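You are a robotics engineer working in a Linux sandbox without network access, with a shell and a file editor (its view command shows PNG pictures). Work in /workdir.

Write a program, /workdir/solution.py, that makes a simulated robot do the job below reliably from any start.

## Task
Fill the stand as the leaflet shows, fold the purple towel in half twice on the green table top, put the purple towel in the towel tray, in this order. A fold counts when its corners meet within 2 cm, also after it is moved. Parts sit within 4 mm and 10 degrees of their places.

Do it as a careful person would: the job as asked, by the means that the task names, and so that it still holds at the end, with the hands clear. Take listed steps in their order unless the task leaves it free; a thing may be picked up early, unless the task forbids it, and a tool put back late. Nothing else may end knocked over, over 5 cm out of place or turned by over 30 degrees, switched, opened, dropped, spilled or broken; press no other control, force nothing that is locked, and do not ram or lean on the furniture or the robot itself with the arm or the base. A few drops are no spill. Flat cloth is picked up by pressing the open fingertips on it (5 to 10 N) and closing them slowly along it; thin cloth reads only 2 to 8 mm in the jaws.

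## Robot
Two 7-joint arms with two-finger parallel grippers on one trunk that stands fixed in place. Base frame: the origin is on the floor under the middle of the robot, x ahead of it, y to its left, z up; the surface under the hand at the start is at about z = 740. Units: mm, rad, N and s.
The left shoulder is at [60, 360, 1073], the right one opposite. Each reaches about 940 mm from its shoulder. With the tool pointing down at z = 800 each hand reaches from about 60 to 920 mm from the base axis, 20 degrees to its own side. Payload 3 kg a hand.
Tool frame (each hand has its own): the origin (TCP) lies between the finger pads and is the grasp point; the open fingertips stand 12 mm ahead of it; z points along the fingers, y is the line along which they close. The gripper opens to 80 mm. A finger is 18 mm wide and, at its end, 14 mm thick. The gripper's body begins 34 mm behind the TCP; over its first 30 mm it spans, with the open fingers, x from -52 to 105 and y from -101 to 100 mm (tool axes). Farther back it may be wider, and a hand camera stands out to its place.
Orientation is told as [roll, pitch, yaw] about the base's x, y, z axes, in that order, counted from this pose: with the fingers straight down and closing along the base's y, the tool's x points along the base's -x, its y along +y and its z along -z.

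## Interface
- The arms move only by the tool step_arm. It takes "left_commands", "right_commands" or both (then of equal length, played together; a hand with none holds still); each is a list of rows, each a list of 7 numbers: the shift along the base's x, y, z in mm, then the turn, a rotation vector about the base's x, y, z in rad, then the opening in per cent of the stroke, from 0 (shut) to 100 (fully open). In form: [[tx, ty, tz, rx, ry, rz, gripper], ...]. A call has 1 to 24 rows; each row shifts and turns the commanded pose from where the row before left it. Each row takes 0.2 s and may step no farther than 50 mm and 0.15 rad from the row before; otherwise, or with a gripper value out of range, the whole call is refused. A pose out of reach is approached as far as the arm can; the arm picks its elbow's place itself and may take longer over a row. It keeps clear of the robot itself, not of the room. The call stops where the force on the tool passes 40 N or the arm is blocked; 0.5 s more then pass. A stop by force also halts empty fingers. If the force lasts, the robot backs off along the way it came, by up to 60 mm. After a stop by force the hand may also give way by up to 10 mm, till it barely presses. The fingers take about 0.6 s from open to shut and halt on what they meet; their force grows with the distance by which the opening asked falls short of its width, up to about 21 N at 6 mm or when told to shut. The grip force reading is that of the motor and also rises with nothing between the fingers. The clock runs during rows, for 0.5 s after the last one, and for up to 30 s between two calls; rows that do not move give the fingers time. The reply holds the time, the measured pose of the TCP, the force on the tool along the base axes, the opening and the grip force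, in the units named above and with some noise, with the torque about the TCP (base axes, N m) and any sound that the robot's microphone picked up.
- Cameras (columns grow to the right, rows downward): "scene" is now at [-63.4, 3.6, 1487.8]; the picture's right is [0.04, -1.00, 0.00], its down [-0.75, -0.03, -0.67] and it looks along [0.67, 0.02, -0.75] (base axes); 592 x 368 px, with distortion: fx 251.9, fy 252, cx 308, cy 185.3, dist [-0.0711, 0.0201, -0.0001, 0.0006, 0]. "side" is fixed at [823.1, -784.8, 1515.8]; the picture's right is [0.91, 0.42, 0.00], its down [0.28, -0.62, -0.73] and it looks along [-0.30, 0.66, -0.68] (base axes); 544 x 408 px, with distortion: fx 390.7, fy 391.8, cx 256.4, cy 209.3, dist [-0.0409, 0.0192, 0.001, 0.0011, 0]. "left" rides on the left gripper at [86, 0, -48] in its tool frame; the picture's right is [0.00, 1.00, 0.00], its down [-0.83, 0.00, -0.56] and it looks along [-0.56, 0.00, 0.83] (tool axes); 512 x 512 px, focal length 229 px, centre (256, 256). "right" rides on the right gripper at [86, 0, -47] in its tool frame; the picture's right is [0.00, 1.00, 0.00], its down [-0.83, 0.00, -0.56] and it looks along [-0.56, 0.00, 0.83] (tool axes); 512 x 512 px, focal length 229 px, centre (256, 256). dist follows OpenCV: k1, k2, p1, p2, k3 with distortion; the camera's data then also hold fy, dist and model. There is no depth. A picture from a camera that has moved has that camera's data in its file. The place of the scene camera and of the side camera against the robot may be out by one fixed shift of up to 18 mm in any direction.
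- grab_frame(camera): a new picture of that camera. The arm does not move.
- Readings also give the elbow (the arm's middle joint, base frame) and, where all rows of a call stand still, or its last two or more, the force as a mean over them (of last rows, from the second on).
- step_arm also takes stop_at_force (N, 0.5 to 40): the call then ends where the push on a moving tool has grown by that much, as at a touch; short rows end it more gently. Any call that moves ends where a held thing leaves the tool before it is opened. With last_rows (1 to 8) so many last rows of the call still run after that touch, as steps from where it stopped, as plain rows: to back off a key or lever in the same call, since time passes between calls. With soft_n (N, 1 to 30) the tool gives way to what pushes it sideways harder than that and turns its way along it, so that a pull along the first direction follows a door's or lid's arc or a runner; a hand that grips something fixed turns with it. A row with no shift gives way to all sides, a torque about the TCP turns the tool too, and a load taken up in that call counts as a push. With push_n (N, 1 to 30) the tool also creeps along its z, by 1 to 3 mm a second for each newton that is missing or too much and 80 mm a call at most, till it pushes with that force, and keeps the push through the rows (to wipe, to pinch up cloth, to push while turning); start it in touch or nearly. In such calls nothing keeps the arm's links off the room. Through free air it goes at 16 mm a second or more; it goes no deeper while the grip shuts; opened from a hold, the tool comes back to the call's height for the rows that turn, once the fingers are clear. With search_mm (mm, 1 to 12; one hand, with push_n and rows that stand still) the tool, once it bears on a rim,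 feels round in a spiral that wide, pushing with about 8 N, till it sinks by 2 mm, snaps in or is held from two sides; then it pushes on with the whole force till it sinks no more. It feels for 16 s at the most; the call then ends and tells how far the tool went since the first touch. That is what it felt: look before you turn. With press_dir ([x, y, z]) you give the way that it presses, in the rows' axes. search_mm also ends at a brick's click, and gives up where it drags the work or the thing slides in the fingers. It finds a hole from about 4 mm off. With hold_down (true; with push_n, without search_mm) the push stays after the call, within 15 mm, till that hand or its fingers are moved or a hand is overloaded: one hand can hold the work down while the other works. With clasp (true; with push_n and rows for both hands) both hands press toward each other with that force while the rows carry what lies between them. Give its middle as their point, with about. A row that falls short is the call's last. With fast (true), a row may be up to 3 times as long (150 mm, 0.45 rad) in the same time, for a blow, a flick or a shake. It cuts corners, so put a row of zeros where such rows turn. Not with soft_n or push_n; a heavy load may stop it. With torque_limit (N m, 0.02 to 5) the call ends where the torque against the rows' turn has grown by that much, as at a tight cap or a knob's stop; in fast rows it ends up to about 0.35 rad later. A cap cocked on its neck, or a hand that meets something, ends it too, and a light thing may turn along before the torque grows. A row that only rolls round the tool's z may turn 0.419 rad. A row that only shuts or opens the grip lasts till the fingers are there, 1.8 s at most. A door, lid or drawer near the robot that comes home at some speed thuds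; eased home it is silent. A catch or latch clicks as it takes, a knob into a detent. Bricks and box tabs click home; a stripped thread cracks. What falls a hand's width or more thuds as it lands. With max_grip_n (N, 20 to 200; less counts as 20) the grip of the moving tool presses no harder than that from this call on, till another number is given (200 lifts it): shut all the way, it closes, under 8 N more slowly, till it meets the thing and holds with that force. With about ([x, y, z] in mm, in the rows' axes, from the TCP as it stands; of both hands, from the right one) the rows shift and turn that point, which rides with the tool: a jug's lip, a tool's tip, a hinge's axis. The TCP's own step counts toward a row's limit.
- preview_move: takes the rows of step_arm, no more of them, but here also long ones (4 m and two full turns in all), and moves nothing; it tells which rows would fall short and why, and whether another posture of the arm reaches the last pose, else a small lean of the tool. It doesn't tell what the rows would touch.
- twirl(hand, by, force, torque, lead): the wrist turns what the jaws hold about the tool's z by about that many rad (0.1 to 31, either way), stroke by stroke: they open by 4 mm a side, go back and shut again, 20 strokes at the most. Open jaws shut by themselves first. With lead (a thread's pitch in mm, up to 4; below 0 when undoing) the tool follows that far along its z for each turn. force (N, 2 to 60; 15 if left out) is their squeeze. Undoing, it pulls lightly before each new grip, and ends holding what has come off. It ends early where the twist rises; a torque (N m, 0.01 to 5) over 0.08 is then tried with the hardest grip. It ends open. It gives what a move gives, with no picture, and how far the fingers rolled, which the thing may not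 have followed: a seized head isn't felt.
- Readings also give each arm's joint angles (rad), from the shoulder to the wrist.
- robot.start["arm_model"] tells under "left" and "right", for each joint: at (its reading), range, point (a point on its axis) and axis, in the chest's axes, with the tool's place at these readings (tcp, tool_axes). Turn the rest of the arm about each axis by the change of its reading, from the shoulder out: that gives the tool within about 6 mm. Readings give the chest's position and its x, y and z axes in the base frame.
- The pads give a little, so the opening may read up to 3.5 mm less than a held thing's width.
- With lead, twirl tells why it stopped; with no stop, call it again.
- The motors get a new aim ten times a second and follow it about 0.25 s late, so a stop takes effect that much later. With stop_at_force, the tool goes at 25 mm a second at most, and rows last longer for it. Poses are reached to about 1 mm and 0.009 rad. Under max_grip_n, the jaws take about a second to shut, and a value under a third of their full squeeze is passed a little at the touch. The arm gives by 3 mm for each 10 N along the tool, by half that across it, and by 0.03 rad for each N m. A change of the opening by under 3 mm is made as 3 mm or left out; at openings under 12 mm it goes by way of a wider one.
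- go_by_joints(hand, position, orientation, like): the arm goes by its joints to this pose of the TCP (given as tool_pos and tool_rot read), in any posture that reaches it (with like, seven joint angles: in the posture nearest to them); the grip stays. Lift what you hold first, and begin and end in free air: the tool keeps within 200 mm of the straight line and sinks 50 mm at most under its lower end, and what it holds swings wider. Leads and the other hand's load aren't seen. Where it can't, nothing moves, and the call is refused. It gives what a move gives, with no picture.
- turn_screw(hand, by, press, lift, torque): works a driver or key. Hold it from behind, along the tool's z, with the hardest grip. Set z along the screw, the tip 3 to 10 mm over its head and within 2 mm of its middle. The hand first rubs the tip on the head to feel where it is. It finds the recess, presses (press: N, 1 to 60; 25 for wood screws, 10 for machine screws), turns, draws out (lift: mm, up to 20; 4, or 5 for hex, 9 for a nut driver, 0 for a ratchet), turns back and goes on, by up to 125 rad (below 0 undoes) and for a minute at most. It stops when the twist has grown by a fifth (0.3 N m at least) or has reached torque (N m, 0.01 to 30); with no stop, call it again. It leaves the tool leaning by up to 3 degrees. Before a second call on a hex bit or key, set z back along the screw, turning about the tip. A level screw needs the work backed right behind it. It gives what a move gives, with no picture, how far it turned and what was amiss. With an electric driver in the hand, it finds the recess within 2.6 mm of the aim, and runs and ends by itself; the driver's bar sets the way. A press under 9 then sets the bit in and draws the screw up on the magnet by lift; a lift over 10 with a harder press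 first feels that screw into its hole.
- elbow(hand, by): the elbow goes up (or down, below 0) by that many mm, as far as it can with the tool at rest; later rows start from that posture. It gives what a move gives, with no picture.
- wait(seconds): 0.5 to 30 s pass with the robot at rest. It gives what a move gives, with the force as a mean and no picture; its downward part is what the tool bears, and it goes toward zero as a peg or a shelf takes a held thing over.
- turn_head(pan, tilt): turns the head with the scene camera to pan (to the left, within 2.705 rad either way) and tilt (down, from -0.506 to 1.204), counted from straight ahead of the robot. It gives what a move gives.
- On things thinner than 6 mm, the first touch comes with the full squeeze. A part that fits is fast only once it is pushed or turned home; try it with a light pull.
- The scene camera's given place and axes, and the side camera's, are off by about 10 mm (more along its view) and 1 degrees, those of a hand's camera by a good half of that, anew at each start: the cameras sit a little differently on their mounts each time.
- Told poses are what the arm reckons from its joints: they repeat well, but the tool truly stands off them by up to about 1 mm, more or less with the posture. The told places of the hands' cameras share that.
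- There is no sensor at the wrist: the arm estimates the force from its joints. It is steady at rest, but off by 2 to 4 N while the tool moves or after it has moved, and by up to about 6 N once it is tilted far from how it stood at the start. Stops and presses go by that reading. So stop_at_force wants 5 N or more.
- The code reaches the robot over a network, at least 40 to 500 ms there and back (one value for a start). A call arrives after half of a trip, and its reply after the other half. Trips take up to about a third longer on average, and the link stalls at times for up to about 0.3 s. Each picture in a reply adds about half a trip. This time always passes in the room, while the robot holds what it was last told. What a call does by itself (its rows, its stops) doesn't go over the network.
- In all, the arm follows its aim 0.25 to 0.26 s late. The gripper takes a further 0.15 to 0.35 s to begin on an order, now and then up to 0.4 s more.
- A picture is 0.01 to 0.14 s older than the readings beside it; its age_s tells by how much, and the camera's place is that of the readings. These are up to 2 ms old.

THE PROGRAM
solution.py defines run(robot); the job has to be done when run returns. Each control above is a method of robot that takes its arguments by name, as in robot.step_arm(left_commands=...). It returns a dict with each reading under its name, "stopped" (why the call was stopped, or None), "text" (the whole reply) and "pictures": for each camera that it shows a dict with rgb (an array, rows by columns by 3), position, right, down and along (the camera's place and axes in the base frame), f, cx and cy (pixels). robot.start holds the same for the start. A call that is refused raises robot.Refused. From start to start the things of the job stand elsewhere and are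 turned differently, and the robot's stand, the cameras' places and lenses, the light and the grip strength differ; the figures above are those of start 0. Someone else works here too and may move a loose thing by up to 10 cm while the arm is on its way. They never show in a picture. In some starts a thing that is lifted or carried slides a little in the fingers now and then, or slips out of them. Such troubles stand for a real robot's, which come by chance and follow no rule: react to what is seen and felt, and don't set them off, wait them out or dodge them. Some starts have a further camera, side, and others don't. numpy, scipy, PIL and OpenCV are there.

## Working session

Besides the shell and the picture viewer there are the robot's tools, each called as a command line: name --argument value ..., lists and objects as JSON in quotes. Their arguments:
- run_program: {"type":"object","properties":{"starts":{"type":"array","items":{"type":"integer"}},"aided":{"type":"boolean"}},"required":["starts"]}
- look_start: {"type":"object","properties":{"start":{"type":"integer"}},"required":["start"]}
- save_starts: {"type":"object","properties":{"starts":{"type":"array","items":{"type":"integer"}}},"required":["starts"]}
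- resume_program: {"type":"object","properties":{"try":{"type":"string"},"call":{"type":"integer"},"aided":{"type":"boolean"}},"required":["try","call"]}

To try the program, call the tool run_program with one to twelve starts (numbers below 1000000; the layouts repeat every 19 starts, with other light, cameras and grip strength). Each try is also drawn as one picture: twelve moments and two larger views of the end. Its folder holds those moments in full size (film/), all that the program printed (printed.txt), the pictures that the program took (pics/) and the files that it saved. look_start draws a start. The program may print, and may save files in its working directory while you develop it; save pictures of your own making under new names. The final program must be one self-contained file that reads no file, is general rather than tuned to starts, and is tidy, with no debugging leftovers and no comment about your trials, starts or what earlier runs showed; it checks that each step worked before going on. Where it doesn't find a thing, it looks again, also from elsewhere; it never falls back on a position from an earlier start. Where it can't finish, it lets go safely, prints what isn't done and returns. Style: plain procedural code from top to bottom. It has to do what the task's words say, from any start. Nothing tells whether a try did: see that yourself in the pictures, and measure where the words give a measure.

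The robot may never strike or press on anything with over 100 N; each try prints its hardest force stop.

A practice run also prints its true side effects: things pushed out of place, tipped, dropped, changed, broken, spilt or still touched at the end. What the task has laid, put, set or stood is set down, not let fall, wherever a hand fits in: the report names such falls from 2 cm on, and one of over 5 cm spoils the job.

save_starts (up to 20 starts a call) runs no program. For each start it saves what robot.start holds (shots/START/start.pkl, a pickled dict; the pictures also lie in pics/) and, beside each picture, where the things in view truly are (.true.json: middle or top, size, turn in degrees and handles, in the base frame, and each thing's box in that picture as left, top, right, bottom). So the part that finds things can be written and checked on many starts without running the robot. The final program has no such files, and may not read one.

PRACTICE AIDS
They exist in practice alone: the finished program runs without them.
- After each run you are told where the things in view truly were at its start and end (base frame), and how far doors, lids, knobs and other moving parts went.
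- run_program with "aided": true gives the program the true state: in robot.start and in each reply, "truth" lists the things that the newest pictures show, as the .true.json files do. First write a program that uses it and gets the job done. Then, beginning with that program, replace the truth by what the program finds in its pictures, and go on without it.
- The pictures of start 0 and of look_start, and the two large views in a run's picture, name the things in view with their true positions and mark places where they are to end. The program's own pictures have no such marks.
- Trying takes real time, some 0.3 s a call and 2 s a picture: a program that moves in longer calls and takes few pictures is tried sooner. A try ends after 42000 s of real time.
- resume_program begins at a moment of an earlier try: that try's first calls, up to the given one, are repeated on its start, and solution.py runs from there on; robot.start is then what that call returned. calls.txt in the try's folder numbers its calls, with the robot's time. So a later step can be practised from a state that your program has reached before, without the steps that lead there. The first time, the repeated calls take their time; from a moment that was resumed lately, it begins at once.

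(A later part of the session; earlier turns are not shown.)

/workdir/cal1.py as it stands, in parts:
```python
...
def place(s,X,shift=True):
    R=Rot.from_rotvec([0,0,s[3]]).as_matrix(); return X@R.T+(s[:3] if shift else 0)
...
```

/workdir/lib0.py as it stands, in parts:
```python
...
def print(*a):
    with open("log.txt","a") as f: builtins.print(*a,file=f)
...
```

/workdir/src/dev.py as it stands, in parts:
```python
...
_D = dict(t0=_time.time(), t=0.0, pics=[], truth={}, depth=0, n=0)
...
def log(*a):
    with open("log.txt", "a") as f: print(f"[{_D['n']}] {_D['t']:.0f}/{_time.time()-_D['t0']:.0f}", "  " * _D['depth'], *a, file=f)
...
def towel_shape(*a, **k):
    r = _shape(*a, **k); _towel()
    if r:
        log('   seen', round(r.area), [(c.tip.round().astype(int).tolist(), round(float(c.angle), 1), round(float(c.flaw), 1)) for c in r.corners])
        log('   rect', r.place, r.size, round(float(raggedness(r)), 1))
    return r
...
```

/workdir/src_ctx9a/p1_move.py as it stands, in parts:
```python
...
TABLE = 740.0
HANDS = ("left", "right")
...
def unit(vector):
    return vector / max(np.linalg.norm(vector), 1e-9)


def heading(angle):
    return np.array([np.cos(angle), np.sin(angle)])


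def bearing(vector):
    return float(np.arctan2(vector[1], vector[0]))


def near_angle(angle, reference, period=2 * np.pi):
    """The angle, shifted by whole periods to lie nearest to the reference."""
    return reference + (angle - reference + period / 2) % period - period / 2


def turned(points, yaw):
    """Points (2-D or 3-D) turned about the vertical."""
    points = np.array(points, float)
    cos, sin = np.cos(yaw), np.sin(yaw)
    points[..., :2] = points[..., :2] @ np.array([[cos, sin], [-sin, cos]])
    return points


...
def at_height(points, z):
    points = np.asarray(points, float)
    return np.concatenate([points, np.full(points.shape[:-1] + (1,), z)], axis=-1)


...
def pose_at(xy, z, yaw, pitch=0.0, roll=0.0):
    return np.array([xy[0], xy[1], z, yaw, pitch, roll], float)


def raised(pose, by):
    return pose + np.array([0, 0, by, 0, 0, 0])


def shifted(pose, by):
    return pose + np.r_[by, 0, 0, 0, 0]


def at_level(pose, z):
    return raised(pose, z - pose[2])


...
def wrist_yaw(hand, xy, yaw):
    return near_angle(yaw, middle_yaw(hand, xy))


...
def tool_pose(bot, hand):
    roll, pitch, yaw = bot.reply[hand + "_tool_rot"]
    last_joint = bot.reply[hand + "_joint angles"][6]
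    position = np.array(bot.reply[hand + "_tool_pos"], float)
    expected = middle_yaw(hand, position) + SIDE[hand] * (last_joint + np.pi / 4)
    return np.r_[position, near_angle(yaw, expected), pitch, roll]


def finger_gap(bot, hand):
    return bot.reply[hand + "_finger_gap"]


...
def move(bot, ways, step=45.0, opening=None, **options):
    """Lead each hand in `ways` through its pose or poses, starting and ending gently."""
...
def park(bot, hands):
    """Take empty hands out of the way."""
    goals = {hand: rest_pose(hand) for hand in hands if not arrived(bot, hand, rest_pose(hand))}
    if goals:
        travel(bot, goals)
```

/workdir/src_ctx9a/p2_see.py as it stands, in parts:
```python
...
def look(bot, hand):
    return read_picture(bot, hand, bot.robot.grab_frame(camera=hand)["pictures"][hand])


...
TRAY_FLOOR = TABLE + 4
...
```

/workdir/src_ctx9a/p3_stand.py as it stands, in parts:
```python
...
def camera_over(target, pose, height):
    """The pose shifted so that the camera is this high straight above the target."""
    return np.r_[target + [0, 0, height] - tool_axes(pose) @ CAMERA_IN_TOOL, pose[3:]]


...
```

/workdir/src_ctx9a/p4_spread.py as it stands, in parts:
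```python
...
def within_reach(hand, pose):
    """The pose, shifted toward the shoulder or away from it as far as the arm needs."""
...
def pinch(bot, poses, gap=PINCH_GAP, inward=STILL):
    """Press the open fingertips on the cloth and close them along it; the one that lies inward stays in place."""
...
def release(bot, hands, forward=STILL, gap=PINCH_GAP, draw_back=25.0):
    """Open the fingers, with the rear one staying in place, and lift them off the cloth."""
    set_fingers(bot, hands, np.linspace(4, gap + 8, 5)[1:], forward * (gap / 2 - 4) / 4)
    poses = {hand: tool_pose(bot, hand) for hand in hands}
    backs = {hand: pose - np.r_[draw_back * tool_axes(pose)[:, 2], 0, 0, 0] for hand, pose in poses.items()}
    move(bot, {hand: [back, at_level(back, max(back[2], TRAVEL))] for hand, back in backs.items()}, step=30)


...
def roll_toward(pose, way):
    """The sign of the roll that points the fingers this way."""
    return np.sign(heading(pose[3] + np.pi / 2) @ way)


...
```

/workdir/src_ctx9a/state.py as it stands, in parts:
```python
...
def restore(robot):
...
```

run_program --starts '[43,48]' --aided true

```text
start 43: the program ran to its end; ended at 24 s after 8 calls; force stops 0; side effects: none; picture: runs/035_start43/film.png
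truly, at the start (base frame, mm): guest stand middle [643.0, 361.0, 751.0], turned -130.0 degrees; guest beaker middle [573.0, 32.0, 778.0], turned -73.0 degrees; small shampoo bottle middle [551.0, 128.0, 778.0], turned -109.0 degrees; small bath foam bottle middle [614.0, 216.0, 778.0], turned 81.0 degrees; small lotion bottle middle [667.0, 65.0, 778.0], turned -18.0 degrees; guest soap middle [759.0, 23.0, 751.0], turned -76.0 degrees; purple towel middle [608.0, -73.0, 761.0], its own corners [[505.0, -95.0, 743.0], [595.0, -151.0, 747.0], [764.0, -139.0, 743.0], [532.0, -111.0, 805.0]], 25% lying open; green table top top [765.0, -100.0, 740.0], turned -90.0 degrees; towel tray top [668.0, -394.0, 744.0], turned -63.0 degrees; towel tray middle [668.0, -394.0, 752.0], turned -63.0 degrees
truly, at the end (base frame, mm): guest stand middle [643.0, 361.0, 751.0], turned -130.0 degrees; guest beaker middle [573.0, 32.0, 778.0], turned -73.0 degrees; small shampoo bottle middle [551.0, 128.0, 778.0], turned -109.0 degrees; small bath foam bottle middle [614.0, 216.0, 778.0], turned 81.0 degrees; small lotion bottle middle [667.0, 65.0, 778.0], turned -18.0 degrees; guest soap middle [759.0, 23.0, 751.0], turned -76.0 degrees; purple towel middle [608.0, -73.0, 761.0], its own corners [[505.0, -95.0, 743.0], [595.0, -151.0, 747.0], [764.0, -139.0, 743.0], [532.0, -111.0, 805.0]], 25% lying open; green table top top [765.0, -100.0, 740.0], turned -90.0 degrees; towel tray top [668.0, -394.0, 744.0], turned -63.0 degrees; towel tray middle [668.0, -394.0, 752.0], turned -63.0 degrees

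start 48: the program ran to its end; ended at 19 s after 8 calls; force stops 0; side effects: none; picture: runs/035_start48/film.png
truly, at the start (base frame, mm): guest stand middle [473.0, 354.0, 751.0], turned 34.0 degrees; guest beaker middle [399.0, 549.0, 778.0], turned 111.0 degrees; small shampoo bottle middle [297.0, 307.0, 778.0], turned -72.0 degrees; small bath foam bottle middle [326.0, 134.0, 778.0], turned 83.0 degrees; small lotion bottle middle [328.0, 414.0, 778.0], turned 42.0 degrees; guest soap middle [571.0, 122.0, 751.0], turned -43.0 degrees; purple towel middle [402.0, -19.0, 762.0], its own corners [[298.0, -80.0, 743.0], [398.0, -110.0, 767.0], [566.0, -50.0, 743.0], [342.0, -89.0, 781.0]], 26% lying open; green table top top [565.0, 0.0, 740.0], turned -90.0 degrees; towel tray top [478.0, -371.0, 744.0], turned -99.0 degrees; guest stand leaflet middle [718.0, 426.0, 873.0], turned -87.0 degrees; towel tray middle [478.0, -371.0, 752.0], turned -99.0 degrees
truly, at the end (base frame, mm): guest stand middle [473.0, 354.0, 751.0], turned 34.0 degrees; guest beaker middle [399.0, 549.0, 778.0], turned 111.0 degrees; small shampoo bottle middle [297.0, 307.0, 778.0], turned -72.0 degrees; small bath foam bottle middle [326.0, 134.0, 778.0], turned 83.0 degrees; small lotion bottle middle [328.0, 414.0, 778.0], turned 42.0 degrees; guest soap middle [571.0, 122.0, 751.0], turned -43.0 degrees; purple towel middle [402.0, -19.0, 762.0], its own corners [[298.0, -80.0, 743.0], [398.0, -110.0, 767.0], [566.0, -50.0, 743.0], [342.0, -89.0, 781.0]], 26% lying open; green table top top [565.0, 0.0, 740.0], turned -90.0 degrees; towel tray top [478.0, -371.0, 744.0], turned -99.0 degrees; towel tray middle [478.0, -371.0, 752.0], turned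 -99.0 degrees; guest stand leaflet middle [718.0, 426.0, 873.0], turned -87.0 degrees
```

```bash
cd /workdir && for i in 43 48; do sed -e 's/  */ /g' runs/035_start$i/log.txt | grep -vE "^(left|right)_(con|wri|fin|gra|tool)|^chest|^head|allow|mount" | cut -c1-420; done
```

```text
[1] 4/9 . 15 l [661.7, 170.3, 949.2] [-1.57 0. 0. ] F[-1.2, 0.8, -0.1] g5.7 r [661.0, -243.2, 949.1] [1.57 0. 0. ] F[0.7, 1.0, 2.4] g4.5 
[2] 7/17 . 11 l [660.8, 171.5, 961.1] [-1.57 0.28 1.1 ] F[-1.9, -0.8, -0.2] g5.7 r [660.4, -243.1, 960.5] [ 1.57 0.28 -1.1 ] F[2.7, 0.9, 1.1] g4.5 
[3] 11/27 . 15 l [462.7, 171.4, 839.5] [-1.57 0.28 0.49] F[0.3, 1.3, -0.2] g5.7 r [463.2, -243.3, 839.8] [ 1.57 0.28 -0.49] F[0.7, -2.8, 2.6] g4.5 
[3] 11/27 t: 10.7
left_joint angles: [0.817, 0.183, -0.356, 2.578, -1.447, 0.389, 0.202]
left_elbow: [173.2, 281.8, 1369.9]
right_joint angles: [0.632, 0.133, -0.368, 2.639, -1.707, 0.325, 0.278]
right_elbow: [173.2, -314.0, 1376.0]
[4] 11/29 pic 0 scene
[5] 14/36 . 8 l [661.5, 170.2, 950.0] [-1.57 -0.01 0. ] F[-1.4, 0.0, -0.6] g5.7 r [661.6, -242.9, 950.5] [1.56 0.01 0. ] F[-1.2, 0.3, 1.6] g4.5 
[6] 20/52 . 11 l [660.4, 171.9, 960.5] [-1.57 -0. 1.1 ] F[-1.6, -1.0, -0.3] g5.7 r [660.1, -242.5, 959.6] [ 1.57 -0. -1.1 ] F[0.2, -0.1, 1.4] g4.5 
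[7] 24/62 . 15 l [462.6, 170.8, 839.1] [-1.57 -0. 0.48] F[-0.7, 0.0, -1.3] g5.7 r [463.7, -243.2, 839.9] [ 1.58 -0. -0.48] F[0.1, -0.2, 1.3] g4.5 
[7] 24/62 t: 23.6
left_joint angles: [0.206, 0.199, 0.119, 2.538, -1.913, 0.178, 0.625]
left_elbow: [197.9, 320.9, 1365.9]
right_joint angles: [-0.869, 0.288, 0.979, 2.616, -2.075, 0.284, 0.485]
right_elbow: [198.9, -418.0, 1363.0]
[8] 24/63 pic 1 scene
[1] 4/11 . 19 l [487.3, 284.5, 950.3] [-1.05 0. 0. ] F[0.1, 2.3, 1.8] g5.8 r [693.6, -75.1, 950.4] [2.1 0. 0. ] F[-0.2, 1.3, 1.2] g4.8 
[2] 7/18 . 9 l [488.1, 283.7, 960.6] [-1.06 0.28 0.79] F[1.6, -0.6, 1.9] g5.8 r [692.3, -73.8, 961.1] [ 2.09 0.27 -0.81] F[-2.8, -0.6, -3.0] g4.8 
[3] 10/26 . 14 l [380.2, 223.9, 895.8] [-1.05 0.28 0.8 ] F[0.6, -2.7, 1.2] g5.8 r [595.1, -132.4, 901.1] [ 2.09 0.29 -0.79] F[-2.3, 0.0, -2.1] g4.8 NOTE right hand out of reach, approached as far as the arm can: row 8 (row 8: joint 6 at its end (1 is at the shoulder); short by 10.0 mm and 0.0 rad)
[3] 10/26 t: 9.9
left_joint angles: [0.108, -0.19, 0.593, 2.854, -1.201, 0.796, 0.557]
left_elbow: [62.0, 313.1, 1396.2]
right_joint angles: [0.99, 0.473, -0.564, 2.501, 0.003, -0.571, -1.628]
right_elbow: [210.1, -212.0, 1322.9]
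right hand out of reach, approached as far as the arm can: row 8 (row 8: joint 6 at its end (1 is at the shoulder); short by 10.0 mm and 0.0 rad)
[4] 10/28 pic 0 scene
[5] 13/35 . 9 l [488.5, 284.5, 950.6] [-1.05 0. -0. ] F[-1.8, 0.3, 0.2] g5.8 r [693.9, -74.5, 950.7] [2.09 0. 0. ] F[-0.6, -0.9, -0.5] g4.8 
[6] 16/41 . 9 l [486.9, 284.5, 960.2] [-1.06 0. 0.81] F[1.8, -0.7, -0.2] g5.8 r [694.3, -75.1, 959.4] [ 2.09 -0. -0.8 ] F[-1.4, -0.3, -1.1] g4.8 
[7] 18/50 . 14 l [366.0, 215.1, 884.9] [-1.05 0. 0.81] F[2.2, -0.3, 1.9] g5.8 r [578.8, -140.2, 892.7] [ 2.1 0. -0.79] F[-0.9, 0.3, -1.5] g4.8 NOTE right hand out of reach, approached as far as the arm can: row 9 (row 9: joint 6 at its end (1 is at the shoulder); short by 11.0 mm and 0.0 rad)
[7] 18/50 t: 18.4
left_joint angles: [0.01, -0.255, 0.66, 2.932, -1.456, 0.588, 0.962]
left_elbow: [42.9, 310.1, 1395.0]
right_joint angles: [-0.042, 0.419, 0.41, 2.55, -0.033, -0.571, -1.792]
right_elbow: [259.1, -335.2, 1331.0]
right hand out of reach, approached as far as the arm can: row 9 (row 9: joint 6 at its end (1 is at the shoulder); short by 11.0 mm and 0.0 rad)
[8] 18/51 pic 1 scene
```

```bash
cd /workdir; grep -o "passed its limit at [0-9]* N" runs/*/log.txt | sort | uniq -c; python3 - <<'E'
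import re,glob
for f in sorted(glob.glob('runs/034_start*/log.txt')):
    L=open(f).read().split('\n'); out=[]
    for k,l in enumerate(L):
        if '> release' in l and 'left right' in l:
            p=[x for x in L[:k] if ' . ' in x][-1]
            z=re.findall(r'[lr] \[[^,]*,[^,]*, ([\d.]+)\]',p); out.append('/'.join(f'{float(v)-740:.0f}' for v in z))
    print(f[5:16],*out)
E
python3 tv.py "034:38:67,72,77,82,89,94,99,104,112,117,122,127 034:43:49,56,61,78,83,88,93,98,105" 7 2.1
```

```text
      1 runs/009_start10/log.txt:passed its limit at 49 N
      1 runs/009_start7/log.txt:passed its limit at 40 N
      1 runs/009_start7/log.txt:passed its limit at 42 N
      1 runs/009_start7/log.txt:passed its limit at 49 N
      1 runs/009_start7/log.txt:passed its limit at 51 N
      1 runs/029_start20/log.txt:passed its limit at 40 N
      1 runs/029_start29/log.txt:passed its limit at 40 N
      1 runs/029_start29/log.txt:passed its limit at 47 N
      1 runs/034_start49/log.txt:passed its limit at 68 N
034_start38 45/46 45/45 44/45 45/45 44/45 45/45 45/45 45/44 45/45 46/45 45/44 45/45
034_start39 46/45 44/44 45/46
034_start40 62/62 62/62 62/62 62/62 62/62 62/62 62/62
034_start43 63/63 62/62 62/62 61/63 31/33 62/62 62/62 62/61 62/61 62/62 62/61
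034_start45 45/44 45/44 44/45
034_start46 45/45 45/45 46/44 45/44 46/46 45/45 45/44 46/46 45/46
034_start47 62/62 62/61 62/62 61/61 62/62
034_start48 62/62 62/61 30 62/62 62/62 30/30 62/62 62/62 61/62 62/62 62/63 62/62 62/61 37/36 62/62
034_start49 46/45 45/45 44/45 45/45
034_start50 45/45 45/44
034_start53 62/62 61/62 62/62 62/62
034_start55
```

View /workdir/v/a.png

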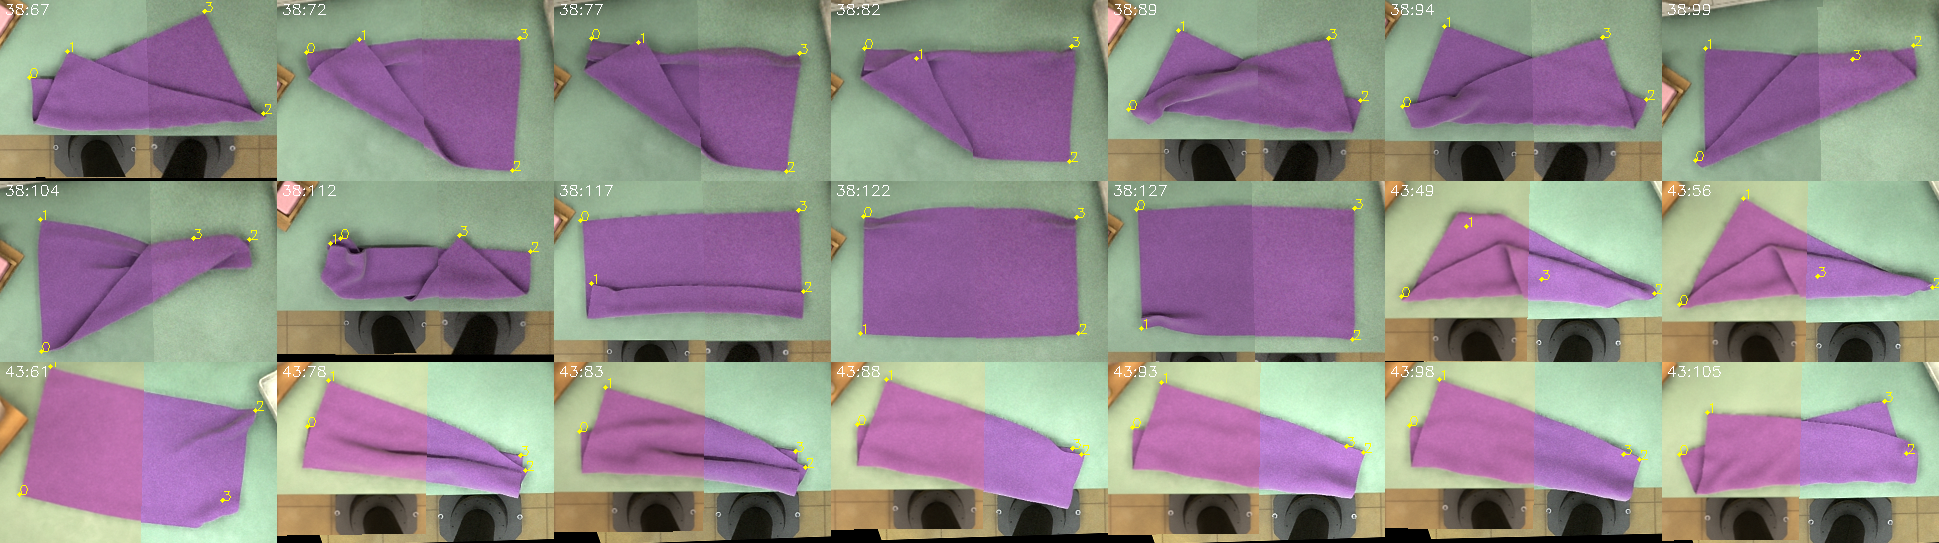

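```bash
cd /workdir && for r in 024 025; do awk '/def dev_run/{on=1} on' runs/${r}_start2/solution.py | head -32; grep -E "TOWEL|rect" runs/${r}_start2/log.txt | sed -e 's/  */ /g' | tail -7 | cut -c1-140; done; grep -B2 -A22 "def carry_to_tray" runs/024_start2/solution.py | head -40
```

```text
def dev_run(robot):
    bot, scene = restore(robot)
    bot.opening = {h: STROKE for h in HANDS}
    P = np.array([556.88, -15.58, 0.02]); size = np.array([138.6, 228.7])
    along = heading(P[2] + np.pi / 2)
    z = TABLE + 36
    if _TRY == 24: pose, gap = pose_at(P[:2], z, P[2] + np.pi / 2), 78
    if _TRY == 25: pose, gap = pose_at(P[:2] + 75 * along, z, P[2]), 78
    travel(bot, {"left": _side(bot, np.array([556, -15, 800.]))})
    pinch(bot, {"right": pose}, gap)
    _pics(bot, HANDS)
    z0 = tool_pose(bot, "right")[2]
    move(bot, {"right": at_level(pose, z0 + 50)}, step=15); _pics(bot, HANDS)
    top = TABLE + (130 if _TRY == 24 else 260)
    move(bot, {"right": at_level(pose, top)}, step=20); _pics(bot, HANDS)
    if _TRY == 24:
        yaw = near_angle(scene.tray.place[2] + np.pi / 2, 0.5, np.pi)
        goal = pose_at(scene.tray.place[:2], top, yaw)
        move(bot, {"right": goal}, step=25); _pics(bot, ["right"])
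        move(bot, {"right": at_level(goal, z0 + 6)}, step=12); _pics(bot, ["right"])
        release(bot, ["right"], gap=72)
        move(bot, {"right": within_reach("right", camera_over(at_height(scene.tray.place[:2], TABLE), pose_at((0, 0), 0, 0, 0.3), 330))})
        _pics(bot, ["right"])
    else:
        end = pose_at(P[:2] + 75 * along, TABLE + 45, P[2])
        move(bot, {"right": drape_way(end, along, 190)}, step=20); _pics(bot, HANDS)
        release(bot, ["right"], gap=72)
        scene.towel = np.array([[556., -15, 745]])
        see_towel(bot, scene, TABLE + 12)
[8] 401/562 TOWEL [[626, -113, 750], [624, -106, 766], [622, -91, 743], [619, -109, 746]] open 0.2 top 789.0
[11] 404/592 TOWEL [[607, -101, 745], [607, -95, 757], [610, -81, 743], [602, -97, 743]] open 0.17 top 835.0
[14] 406/623 TOWEL [[596, -87, 788], [605, -88, 806], [594, -64, 771], [593, -84, 784]] open 0.16 top 890.0
[16] 412/702 TOWEL [[531, -546, 784], [522, -551, 801], [554, -549, 764], [535, -544, 779]] open 0.15 top 889.0
[18] 414/741 TOWEL [[496, -558, 751], [499, -558, 759], [556, -549, 746], [504, -557, 747]] open 0.18 top 800.0
[22] 427/878 TOWEL [[486, -558, 751], [488, -559, 758], [556, -550, 746], [498, -557, 747]] open 0.21 top 803.0
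def dev_run(robot):
    bot, scene = restore(robot)
    bot.opening = {h: STROKE for h in HANDS}
    P = np.array([556.88, -15.58, 0.02]); size = np.array([138.6, 228.7])
    along = heading(P[2] + np.pi / 2)
    z = TABLE + 36
    if _TRY == 24: pose, gap = pose_at(P[:2], z, P[2] + np.pi / 2), 78
    if _TRY == 25: pose, gap = pose_at(P[:2] + 75 * along, z, P[2]), 78
    travel(bot, {"left": _side(bot, np.array([556, -15, 800.]))})
    pinch(bot, {"right": pose}, gap)
    _pics(bot, HANDS)
    z0 = tool_pose(bot, "right")[2]
    move(bot, {"right": at_level(pose, z0 + 50)}, step=15); _pics(bot, HANDS)
    top = TABLE + (130 if _TRY == 24 else 260)
    move(bot, {"right": at_level(pose, top)}, step=20); _pics(bot, HANDS)
    if _TRY == 24:
        yaw = near_angle(scene.tray.place[2] + np.pi / 2, 0.5, np.pi)
        goal = pose_at(scene.tray.place[:2], top, yaw)
        move(bot, {"right": goal}, step=25); _pics(bot, ["right"])
        move(bot, {"right": at_level(goal, z0 + 6)}, step=12); _pics(bot, ["right"])
        release(bot, ["right"], gap=72)
        move(bot, {"right": within_reach("right", camera_over(at_height(scene.tray.place[:2], TABLE), pose_at((0, 0), 0, 0, 0.3), 330))})
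        _pics(bot, ["right"])
    else:
        end = pose_at(P[:2] + 75 * along, TABLE + 45, P[2])
        move(bot, {"right": drape_way(end, along, 190)}, step=20); _pics(bot, HANDS)
        release(bot, ["right"], gap=72)
        scene.towel = np.array([[556., -15, 745]])
        see_towel(bot, scene, TABLE + 12)
[8] 401/127 TOWEL [[625, -105, 751], [622, -91, 763], [626, -83, 743], [619, -100, 747]] open 0.22 top 789.0
[11] 404/152 TOWEL [[625, -95, 751], [623, -81, 763], [627, -73, 743], [620, -90, 747]] open 0.22 top 835.0
[14] 408/181 TOWEL [[616, 53, 819], [612, 32, 838], [576, 78, 769], [615, 60, 817]] open 0.09 top 1021.0
[18] 416/240 TOWEL [[624, -104, 747], [623, -90, 761], [596, -105, 743], [629, -96, 743]] open 0.22 top 806.0
[24] 428/283 TOWEL [[624, -104, 747], [623, -90, 761], [596, -105, 743], [629, -96, 743]] open 0.25 top 783.0
[24] 428/283 rect [554.63 2.43 -0. ] [140.12 212.65] 6.3
```

```bash
cd /workdir && python3 mkstate.py 034_start50 034_start45 034_start39 && cat > src/exp.py <<'E'

_V = {
 36: dict(mode='hem', off=15, gap=64),
 37: dict(mode='side', off=30, gap=64),
 38: dict(mode='hem', off=15, gap=44),
 39: dict(mode='corner', off=0, gap=64),
}
def report(tag, along, across, *cameras):
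    for c in cameras: _D['bot'].robot.grab_frame(camera=c)
    C = np.array(_D['truth']['purple towel']['own_corners'], float)[[3, 2, 1, 0]]
    R = C - C.mean(axis=0); f = lambda v: ' '.join(f'{x:+.0f}' for x in v)
    d = np.linalg.norm(R[:, None, :2] - R[None, :, :2], axis=2).max()
    print(tag, 'al', f(R[:, :2] @ along), '| ac', f(R[:, :2] @ across), '| z', f(C[:, 2] - TABLE), f'| max {d:.0f} g{finger_gap(_D["bot"], "right")}')

def carry(bot, scene, packet, along, across, mode, off, gap, margin=5, pick_roll=0.2, roll=0.3, last_roll=0.3, last=48, drag=35, share=1.0, hang=None):
    half = packet.size / 2
    if mode == 'hem': edge, out, depth = half[1] * along + off * across, along, 228
    if mode == 'side': edge, out, depth = half[0] * across + off * along, across, 138
    if mode == 'corner': edge, out, depth = (half[0] - 8) * across + (half[1] - 8) * along, unit(0.8 * across + along), 250
    spot = packet.place[:2] + edge - (gap / 2 - margin) * out
    yaw = wrist_yaw('right', spot, near_angle(bearing(out) - np.pi / 2, 0.6, np.pi))
    pick = pose_at(spot, TABLE + 24, yaw); pick[5] = pick_roll * roll_toward(pick, -out)
    park(bot, ['left'])
    pinch(bot, {'right': pick}, gap, -out * share); report('pinch', along, across, 'right', 'scene')
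    now = tool_pose(bot, 'right')
    turn = near_angle(scene.tray.place[2] + np.pi / 2 - bearing(along), 0, np.pi)
    along2, across2, out2 = (turned(v, turn) for v in (along, across, out))
    hang = hang or depth - gap + margin + 24
    end = pose_at(scene.tray.place[:2] + turned(now[:2] - packet.place[:2], turn) + (last - 35) * out2, TRAY_FLOOR + last, yaw + turn)
    run = hang + drag - last
    way = np.array([at_level(shifted(end, -back * out2), TRAY_FLOOR + h) for back, h in
                    ((run + 15, hang + 34), (run, hang), (run - 0.3 * hang, 0.88 * hang), (run - 0.55 * hang, 0.7 * hang))] + [end])
    way[:, 5] = roll_toward(end, -out2) * np.array([roll] * 4 + [last_roll])
    hanging = pose_at(now[:2] - 0.5 * hang * out, way[0, 2] + 20, now[3])
    move(bot, {'right': [raised(now, 0.25 * hang), hanging, at_level(way[0], hanging[2]), way[0]]}, step=24); report('hang ', along2, across2, 'right', 'scene')
    move(bot, {'right': way[1:]}, step=20); report('laid ', along2, across2, 'right', 'scene')
    release(bot, ['right'], out2, 60, draw_back=0)
    move(bot, {'right': within_reach('right', camera_over(at_height(scene.tray.place[:2], TABLE), pose_at((0, 0), 0, end[3], 0.0), 260))})
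    report('end  ', along2, across2, 'right')

def dev_run(robot):
    bot, scene = restore(robot)
    packet = towel_shape(scene, [look(bot, h) for h in HANDS], TABLE + 12)
    c = np.array(_D['truth']['purple towel']['own_corners'])[:, :2].mean(axis=0) - packet.place[:2]
    along, across = heading(packet.place[2] + np.pi / 2), heading(packet.place[2])
    along, across = along * np.sign(along @ c), across * np.sign(across @ c)
    if _TRY == 36: print({k: v for k, v in _D['truth']['purple towel'].items() if k != 'own_corners'})
    report('start', along, across)
    carry(bot, scene, packet, along, across, **_V[_TRY])
E
./build.sh src/dev.py src/state.py src/exp.py
```

```text
1819 solution.py
Traceback (most recent call last):
  File "/workdir/mkstate.py", line 7, in <module>
    m[p['hand']]=[round(float(v),2) for v in p['mount']]
                                             ~^^^^^^^^^
TypeError: 'NoneType' object is not iterable
```

resume_program --try "034_start50" --call 199 --aided true

```text
start 50: the program ran to its end; ended at 425 s after 0 calls; force stops 0; side effects: none; picture: runs/036_start50/film.png
truly, at the start (base frame, mm): guest stand middle [561.0, 299.0, 751.0], turned -79.0 degrees; guest beaker middle [383.0, 213.0, 778.0], turned 125.0 degrees; small shampoo bottle middle [571.0, 80.0, 778.0], turned -26.0 degrees; small bath foam bottle middle [625.0, 8.0, 778.0], turned 130.0 degrees; small lotion bottle middle [741.0, 168.0, 778.0], turned 42.0 degrees; guest soap middle [444.0, 67.0, 751.0], turned -154.0 degrees; purple towel middle [576.0, -147.0, 760.0], its own corners [[460.0, -173.0, 743.0], [541.0, -231.0, 763.0], [712.0, -233.0, 743.0], [488.0, -190.0, 784.0]], 26% lying open; green table top top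 [715.0, -150.0, 740.0], turned -90.0 degrees; towel tray top [561.0, -456.0, 744.0], turned -88.0 degrees; towel tray middle [561.0, -456.0, 752.0], turned -88.0 degrees; guest stand leaflet middle [932.0, 97.0, 873.0], turned -92.0 degrees
truly, at the end (base frame, mm): guest stand middle [561.0, 299.0, 751.0], turned -79.0 degrees; guest beaker middle [624.0, 309.0, 784.0], turned 141.0 degrees; small shampoo bottle middle [546.0, 340.0, 784.0], turned -2.0 degrees; small bath foam bottle middle [554.0, 298.0, 784.0], turned 168.0 degrees; small lotion bottle middle [563.0, 256.0, 784.0], turned 10.0 degrees; guest soap middle [496.0, 286.0, 757.0], turned -79.0 degrees; purple towel middle [463.0, 67.0, 753.0], its own corners [[497.0, 186.0, 743.0], [505.0, 192.0, 754.0], [497.0, 190.0, 758.0], [497.0, 178.0, 762.0]], 26% lying open; green table top top [715.0, -150.0, 740.0], turned -90.0 degrees; towel tray top [561.0, -456.0, 744.0], turned -88.0 degrees
Traceback (most recent call last):
  File "solution.py", line 1788, in run
    try: (globals().get('dev_run') or _run)(_Proxy(robot))
         ~~~~~~~~~~~~~~~~~~~~~~~~~~~~~~~~~~^^^^^^^^^^^^^^^
  File "solution.py", line 1810, in dev_run
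    mat, roll = {43: ((516, -36, 0), 1.1), 48: ((465, 33, 0.52), 0.8)}[_START]
                ~~~~~~~~~~~~~~~~~~~~~~~~~~~~~~~~~~~~~~~~~~~~~~~~~~~~~~^^^^^^^^
KeyError: 50
```

```bash
cd /workdir && sed -i "s/^        m\[p\['hand'\]\]=/        if p['mount'] is not None: m[p['hand']]=/" mkstate.py && python3 mkstate.py 034_start50 034_start45 034_start39; cat > src/exp.py <<'E'

_V = {
 37: dict(mode='hem', off=15, gap=64),
 38: dict(mode='side', off=30, gap=64),
 39: dict(mode='hem', off=15, gap=44),
 40: dict(mode='corner', off=0, gap=64),
}
def report(tag, along, across, *cameras):
    for c in cameras: _D['bot'].robot.grab_frame(camera=c)
    C = np.array(_D['truth']['purple towel']['own_corners'], float)[[3, 2, 1, 0]]
    R = C - C.mean(axis=0); f = lambda v: ' '.join(f'{x:+.0f}' for x in v)
    d = np.linalg.norm(R[:, None, :2] - R[None, :, :2], axis=2).max()
    with open('rep.txt', 'a') as o: print(tag, 'al', f(R[:, :2] @ along), '| ac', f(R[:, :2] @ across), '| z', f(C[:, 2] - TABLE), f'| max {d:.0f} g{finger_gap(_D["bot"], "right")}', file=o)

def carry(bot, scene, packet, along, across, mode, off, gap, margin=5, pick_roll=0.2, roll=0.3, last_roll=0.3, last=48, drag=35, share=1.0, hang=None):
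    half = packet.size / 2
    if mode == 'hem': edge, out, depth = half[1] * along + off * across, along, 228
    if mode == 'side': edge, out, depth = half[0] * across + off * along, across, 138
    if mode == 'corner': edge, out, depth = (half[0] - 8) * across + (half[1] - 8) * along, unit(0.8 * across + along), 250
    spot = packet.place[:2] + edge - (gap / 2 - margin) * out
    yaw = wrist_yaw('right', spot, near_angle(bearing(out) - np.pi / 2, 0.6, np.pi))
    pick = pose_at(spot, TABLE + 24, yaw); pick[5] = pick_roll * roll_toward(pick, -out)
    park(bot, ['left'])
    pinch(bot, {'right': pick}, gap, -out * share); report('pinch', along, across, 'right', 'scene')
    now = tool_pose(bot, 'right')
    turn = near_angle(scene.tray.place[2] + np.pi / 2 - bearing(along), 0, np.pi)
    along2, across2, out2 = (turned(v, turn) for v in (along, across, out))
    hang = hang or depth - gap + margin + 24
    end = pose_at(scene.tray.place[:2] + turned(now[:2] - packet.place[:2], turn) + (last - 35) * out2, TRAY_FLOOR + last, yaw + turn)
    run = hang + drag - last
    way = np.array([at_level(shifted(end, -back * out2), TRAY_FLOOR + h) for back, h in
                    ((run + 15, hang + 34), (run, hang), (run - 0.3 * hang, 0.88 * hang), (run - 0.55 * hang, 0.7 * hang))] + [end])
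    way[:, 5] = roll_toward(end, -out2) * np.array([roll] * 4 + [last_roll])
    hanging = pose_at(now[:2] - 0.5 * hang * out, way[0, 2] + 20, now[3])
    move(bot, {'right': [raised(now, 0.25 * hang), hanging, at_level(way[0], hanging[2]), way[0]]}, step=24); report('hang ', along2, across2, 'right', 'scene')
    move(bot, {'right': way[1:]}, step=20); report('laid ', along2, across2, 'right', 'scene')
    release(bot, ['right'], out2, 60, draw_back=0)
    move(bot, {'right': within_reach('right', camera_over(at_height(scene.tray.place[:2], TABLE), pose_at((0, 0), 0, end[3], 0.0), 260))})
    report('end  ', along2, across2, 'right')

def dev_run(robot):
    bot, scene = restore(robot)
    packet = towel_shape(scene, [look(bot, h) for h in HANDS], TABLE + 12)
    c = np.array(_D['truth']['purple towel']['own_corners'])[:, :2].mean(axis=0) - packet.place[:2]
    along, across = heading(packet.place[2] + np.pi / 2), heading(packet.place[2])
    along, across = along * np.sign(along @ c), across * np.sign(across @ c)
    if _TRY == 37: print({k: v for k, v in _D['truth']['purple towel'].items() if k != 'own_corners'})
    report('start', along, across)
    carry(bot, scene, packet, along, across, **_V[_TRY])
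E
./build.sh src/dev.py src/state.py src/exp.py; grep -c "^    50:" solution.py
```

```text
1855 solution.py
1
```

resume_program --try "034_start50" --call 199 --aided true

```text
start 50: the program ran to its end; ended at 466 s after 21 calls; force stops 0; side effects: none; picture: runs/037_start50/film.png
truly, at the start (base frame, mm): guest stand middle [561.0, 299.0, 751.0], turned -79.0 degrees; guest beaker middle [383.0, 213.0, 778.0], turned 125.0 degrees; small shampoo bottle middle [571.0, 80.0, 778.0], turned -26.0 degrees; small bath foam bottle middle [625.0, 8.0, 778.0], turned 130.0 degrees; small lotion bottle middle [741.0, 168.0, 778.0], turned 42.0 degrees; guest soap middle [444.0, 67.0, 751.0], turned -154.0 degrees; purple towel middle [576.0, -147.0, 760.0], its own corners [[460.0, -173.0, 743.0], [541.0, -231.0, 763.0], [712.0, -233.0, 743.0], [488.0, -190.0, 784.0]], 26% lying open; green table top top [715.0, -150.0, 740.0], turned -90.0 degrees; towel tray top [561.0, -456.0, 744.0], turned -88.0 degrees; towel tray middle [561.0, -456.0, 752.0], turned -88.0 degrees; guest stand leaflet middle [932.0, 97.0, 873.0], turned -92.0 degrees
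truly, at the end (base frame, mm): guest stand middle [561.0, 299.0, 751.0], turned -79.0 degrees; guest beaker middle [624.0, 309.0, 784.0], turned 141.0 degrees; small shampoo bottle middle [546.0, 340.0, 784.0], turned -2.0 degrees; small bath foam bottle middle [554.0, 298.0, 784.0], turned 168.0 degrees; small lotion bottle middle [563.0, 256.0, 784.0], turned 10.0 degrees; guest soap middle [496.0, 286.0, 757.0], turned -79.0 degrees; purple towel middle [542.0, -449.0, 755.0], its own corners [[440.0, -389.0, 747.0], [425.0, -387.0, 754.0], [427.0, -393.0, 759.0], [436.0, -394.0, 765.0]], 27% lying open; green table top top [715.0, -150.0, 740.0], turned -90.0 degrees; towel tray top [561.0, -456.0, 744.0], turned -88.0 degrees; towel tray middle [561.0, -456.0, 752.0], turned -88.0 degrees
{'name': 'purple towel', 'centre': [463.0, 67.0, 753.0], 'corners': [[505.0, 192.0, 754.0], [372.0, 161.0, 756.0], [421.0, -46.0, 767.0], [558.0, -26.0, 751.0]], 'top_z': 777.0, 'lies_open': 0.26}
```

```bash
cd /workdir; cat runs/037_start50/rep.txt; tail -1 runs/037_start50/log.txt | cut -c1-30; head -1 runs/037_start50/log.txt; ls -la --time-style=full-iso runs/036_start50 | head
```

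```text
start al -8 +4 +4 +0 | ac -4 -1 +7 -2 | z +22 +18 +14 +3 | max 16 g80.0
pinch al -18 -3 +14 +7 | ac -8 +2 +6 +0 | z +65 +61 +23 +15 | max 35 g12.3
hang  al -15 +2 +10 +3 | ac -4 +2 +4 -3 | z +260 +252 +220 +215 | max 26 g12.0
laid  al -14 +2 +10 +2 | ac -3 +1 +4 -2 | z +85 +80 +45 +40 | max 25 g12.0
end   al -4 +5 +7 -8 | ac -3 -2 +4 +1 | z +25 +19 +14 +7 | max 15 g67.5
[21] 465/2113  mount {'left': 
[1] 425/1799  pic 0 left
total 1520
drwxr-xr-x  4 agent agent    4096 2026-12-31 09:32:01.018151917 +0000 .
drwxr-xr-x 74 agent agent    4096 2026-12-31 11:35:59.293817872 +0000 ..
-rw-r--r--  1 agent agent    4156 1970-01-01 00:00:00.000000000 +0000 calls.txt
drwxr-xr-x  2 agent agent    4096 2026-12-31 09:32:01.010151917 +0000 film
-rw-r--r--  1 agent agent 1424407 1970-01-01 00:00:00.000000000 +0000 film.png
-rw-r--r--  1 agent agent     527 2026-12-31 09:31:13.364510898 +0000 log.txt
drwxr-xr-x  2 agent agent    4096 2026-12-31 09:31:13.312037323 +0000 pics
-rw-r--r--  1 agent agent       5 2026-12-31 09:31:13.364959278 +0000 pics.pkl
-rw-r--r--  1 agent agent     409 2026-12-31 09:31:13.362666814 +0000 printed.txt
```

resume_program --try "034_start50" --call 199 --aided true

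```text
start 50: the program ran to its end; ended at 466 s after 21 calls; force stops 0; side effects: none; picture: runs/038_start50/film.png
truly, at the start (base frame, mm): guest stand middle [561.0, 299.0, 751.0], turned -79.0 degrees; guest beaker middle [383.0, 213.0, 778.0], turned 125.0 degrees; small shampoo bottle middle [571.0, 80.0, 778.0], turned -26.0 degrees; small bath foam bottle middle [625.0, 8.0, 778.0], turned 130.0 degrees; small lotion bottle middle [741.0, 168.0, 778.0], turned 42.0 degrees; guest soap middle [444.0, 67.0, 751.0], turned -154.0 degrees; purple towel middle [576.0, -147.0, 760.0], its own corners [[460.0, -173.0, 743.0], [541.0, -231.0, 763.0], [712.0, -233.0, 743.0], [488.0, -190.0, 784.0]], 26% lying open; green table top top [715.0, -150.0, 740.0], turned -90.0 degrees; towel tray top [561.0, -456.0, 744.0], turned -88.0 degrees; towel tray middle [561.0, -456.0, 752.0], turned -88.0 degrees; guest stand leaflet middle [932.0, 97.0, 873.0], turned -92.0 degrees
truly, at the end (base frame, mm): guest stand middle [561.0, 299.0, 751.0], turned -79.0 degrees; guest beaker middle [624.0, 309.0, 784.0], turned 141.0 degrees; small shampoo bottle middle [546.0, 340.0, 784.0], turned -2.0 degrees; small bath foam bottle middle [554.0, 298.0, 784.0], turned 168.0 degrees; small lotion bottle middle [563.0, 256.0, 784.0], turned 10.0 degrees; guest soap middle [496.0, 286.0, 757.0], turned -79.0 degrees; purple towel middle [550.0, -450.0, 762.0], its own corners [[464.0, -370.0, 747.0], [466.0, -355.0, 755.0], [467.0, -356.0, 761.0], [482.0, -358.0, 764.0]], 23% lying open; green table top top [715.0, -150.0, 740.0], turned -90.0 degrees; towel tray top [561.0, -456.0, 744.0], turned -88.0 degrees; towel tray middle [561.0,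 -456.0, 752.0], turned -88.0 degrees
```

resume_program --try "034_start50" --call 199 --aided true

```text
start 50: the program ran to its end; ended at 465 s after 21 calls; force stops 0; side effects: none; picture: runs/039_start50/film.png
truly, at the start (base frame, mm): guest stand middle [561.0, 299.0, 751.0], turned -79.0 degrees; guest beaker middle [383.0, 213.0, 778.0], turned 125.0 degrees; small shampoo bottle middle [571.0, 80.0, 778.0], turned -26.0 degrees; small bath foam bottle middle [625.0, 8.0, 778.0], turned 130.0 degrees; small lotion bottle middle [741.0, 168.0, 778.0], turned 42.0 degrees; guest soap middle [444.0, 67.0, 751.0], turned -154.0 degrees; purple towel middle [576.0, -147.0, 760.0], its own corners [[460.0, -173.0, 743.0], [541.0, -231.0, 763.0], [712.0, -233.0, 743.0], [488.0, -190.0, 784.0]], 26% lying open; green table top top [715.0, -150.0, 740.0], turned -90.0 degrees; towel tray top [561.0, -456.0, 744.0], turned -88.0 degrees; towel tray middle [561.0, -456.0, 752.0], turned -88.0 degrees; guest stand leaflet middle [932.0, 97.0, 873.0], turned -92.0 degrees
truly, at the end (base frame, mm): guest stand middle [561.0, 299.0, 751.0], turned -79.0 degrees; guest beaker middle [624.0, 309.0, 784.0], turned 141.0 degrees; small shampoo bottle middle [546.0, 340.0, 784.0], turned -2.0 degrees; small bath foam bottle middle [554.0, 298.0, 784.0], turned 168.0 degrees; small lotion bottle middle [563.0, 256.0, 784.0], turned 10.0 degrees; guest soap middle [496.0, 286.0, 757.0], turned -79.0 degrees; purple towel middle [556.0, -447.0, 759.0], its own corners [[599.0, -428.0, 752.0], [435.0, -390.0, 750.0], [440.0, -392.0, 755.0], [442.0, -393.0, 761.0]], 25% lying open; green table top top [715.0, -150.0, 740.0], turned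 -90.0 degrees; towel tray top [561.0, -456.0, 744.0], turned -88.0 degrees; towel tray middle [561.0, -456.0, 752.0], turned -88.0 degrees
```

resume_program --try "034_start50" --call 199 --aided true

```text
start 50: the program ran to its end; ended at 467 s after 21 calls; force stops 0; side effects: none; picture: runs/040_start50/film.png
truly, at the start (base frame, mm): guest stand middle [561.0, 299.0, 751.0], turned -79.0 degrees; guest beaker middle [383.0, 213.0, 778.0], turned 125.0 degrees; small shampoo bottle middle [571.0, 80.0, 778.0], turned -26.0 degrees; small bath foam bottle middle [625.0, 8.0, 778.0], turned 130.0 degrees; small lotion bottle middle [741.0, 168.0, 778.0], turned 42.0 degrees; guest soap middle [444.0, 67.0, 751.0], turned -154.0 degrees; purple towel middle [576.0, -147.0, 760.0], its own corners [[460.0, -173.0, 743.0], [541.0, -231.0, 763.0], [712.0, -233.0, 743.0], [488.0, -190.0, 784.0]], 26% lying open; green table top top [715.0, -150.0, 740.0], turned -90.0 degrees; towel tray top [561.0, -456.0, 744.0], turned -88.0 degrees; towel tray middle [561.0, -456.0, 752.0], turned -88.0 degrees; guest stand leaflet middle [932.0, 97.0, 873.0], turned -92.0 degrees
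truly, at the end (base frame, mm): guest stand middle [561.0, 299.0, 751.0], turned -79.0 degrees; guest beaker middle [624.0, 309.0, 784.0], turned 141.0 degrees; small shampoo bottle middle [546.0, 340.0, 784.0], turned -2.0 degrees; small bath foam bottle middle [554.0, 298.0, 784.0], turned 168.0 degrees; small lotion bottle middle [563.0, 256.0, 784.0], turned 10.0 degrees; guest soap middle [496.0, 286.0, 757.0], turned -79.0 degrees; purple towel middle [567.0, -474.0, 763.0], its own corners [[551.0, -550.0, 747.0], [477.0, -409.0, 747.0], [463.0, -388.0, 747.0], [465.0, -385.0, 753.0]], 26% lying open; green table top top [715.0, -150.0, 740.0], turned -90.0 degrees; towel tray top [561.0, -456.0, 744.0], turned -88.0 degrees; towel tray middle [561.0, -456.0, 752.0], turned -88.0 degrees
```

```bash
cd /workdir; for r in 038 039 040; do echo $r; cat runs/${r}_start50/rep.txt; done
```

```text
038
start al -8 +4 +4 +0 | ac -4 -1 +7 -2 | z +22 +18 +14 +3 | max 16 g80.0
pinch al -4 +7 -1 -1 | ac -11 +1 +9 +1 | z +44 +31 +11 +4 | max 21 g17.3
hang  al -2 +5 -1 -2 | ac -7 -1 +8 +1 | z +160 +130 +119 +115 | max 15 g12.3
laid  al -1 +5 -1 -3 | ac -8 -1 +8 +1 | z +75 +43 +34 +29 | max 16 g12.3
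end   al -12 +3 +4 +6 | ac +1 +4 +5 -10 | z +24 +21 +15 +7 | max 22 g68.0
039
start al -8 +4 +4 +0 | ac -4 -1 +7 -2 | z +22 +18 +14 +3 | max 16 g80.0
pinch al -23 -0 +7 +16 | ac -9 +1 +8 +1 | z +50 +43 +33 +7 | max 40 g7.4
hang  al -16 -12 +4 +24 | ac -7 +1 +11 -5 | z +263 +260 +251 +77 | max 40 g7.2
laid  al +24 +33 +41 -98 | ac +1 +11 +17 -29 | z +71 +65 +55 +12 | max 147 g7.2
end   al +37 +39 +44 -119 | ac +9 +10 +12 -31 | z +21 +15 +10 +12 | max 168 g67.6
040
start al -8 +4 +4 +0 | ac -4 -1 +7 -2 | z +22 +18 +14 +3 | max 16 g80.0
pinch al -6 -4 +7 +4 | ac -1 -5 +9 -3 | z +28 +9 +5 +2 | max 18 g8.9
hang  al -25 -24 -19 +67 | ac +5 -4 +0 -2 | z +254 +233 +208 +23 | max 93 g7.4
laid  al +14 +17 +16 -47 | ac +38 +28 +34 -101 | z +57 +36 +9 +7 | max 152 g7.4
end   al +22 +24 +11 -58 | ac +49 +46 +24 -119 | z +13 +7 +7 +7 | max 186 g67.6
```

```bash
cd /workdir; python3 - <<'E'
s=open('src/exp.py').read()
s=s.replace(" 40: dict(mode='corner', off=0, gap=64),\n",""" 41: dict(mode='hem', off=15, gap=72, roll=-0.5),
 42: dict(mode='hem', off=32, gap=66, roll=-0.2, last=36, last_roll=0.45, drag=50),
 43: dict(mode='hem', off=15, gap=78, roll=-0.2, share=0.0, margin=10),
 44: dict(mode='side', off=8, gap=64, roll=-0.3, drag=50, hang=125),
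 45: dict(mode='hem', off=15, gap=72, roll=-0.2, pick_roll=0.45, last_roll=0.45, last=42),
""")
open('src/exp.py','w').write(s)
E
./build.sh src/dev.py src/state.py src/exp.py
```

```text
1859 solution.py
```

resume_program --try "034_start50" --call 199 --aided true

```text
start 50: the program ran to its end; ended at 467 s after 21 calls; force stops 0; side effects: none; picture: runs/041_start50/film.png
truly, at the start (base frame, mm): guest stand middle [561.0, 299.0, 751.0], turned -79.0 degrees; guest beaker middle [383.0, 213.0, 778.0], turned 125.0 degrees; small shampoo bottle middle [571.0, 80.0, 778.0], turned -26.0 degrees; small bath foam bottle middle [625.0, 8.0, 778.0], turned 130.0 degrees; small lotion bottle middle [741.0, 168.0, 778.0], turned 42.0 degrees; guest soap middle [444.0, 67.0, 751.0], turned -154.0 degrees; purple towel middle [576.0, -147.0, 760.0], its own corners [[460.0, -173.0, 743.0], [541.0, -231.0, 763.0], [712.0, -233.0, 743.0], [488.0, -190.0, 784.0]], 26% lying open; green table top top [715.0, -150.0, 740.0], turned -90.0 degrees; towel tray top [561.0, -456.0, 744.0], turned -88.0 degrees; towel tray middle [561.0, -456.0, 752.0], turned -88.0 degrees; guest stand leaflet middle [932.0, 97.0, 873.0], turned -92.0 degrees
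truly, at the end (base frame, mm): guest stand middle [561.0, 299.0, 751.0], turned -79.0 degrees; guest beaker middle [624.0, 309.0, 784.0], turned 141.0 degrees; small shampoo bottle middle [546.0, 340.0, 784.0], turned -2.0 degrees; small bath foam bottle middle [554.0, 298.0, 784.0], turned 168.0 degrees; small lotion bottle middle [563.0, 256.0, 784.0], turned 10.0 degrees; guest soap middle [496.0, 286.0, 757.0], turned -79.0 degrees; purple towel middle [548.0, -449.0, 755.0], its own corners [[440.0, -391.0, 747.0], [431.0, -386.0, 755.0], [434.0, -391.0, 761.0], [448.0, -390.0, 765.0]], 26% lying open; green table top top [715.0, -150.0, 740.0], turned -90.0 degrees; towel tray top [561.0, -456.0, 744.0], turned -88.0 degrees; towel tray middle [561.0, -456.0, 752.0], turned -88.0 degrees
```

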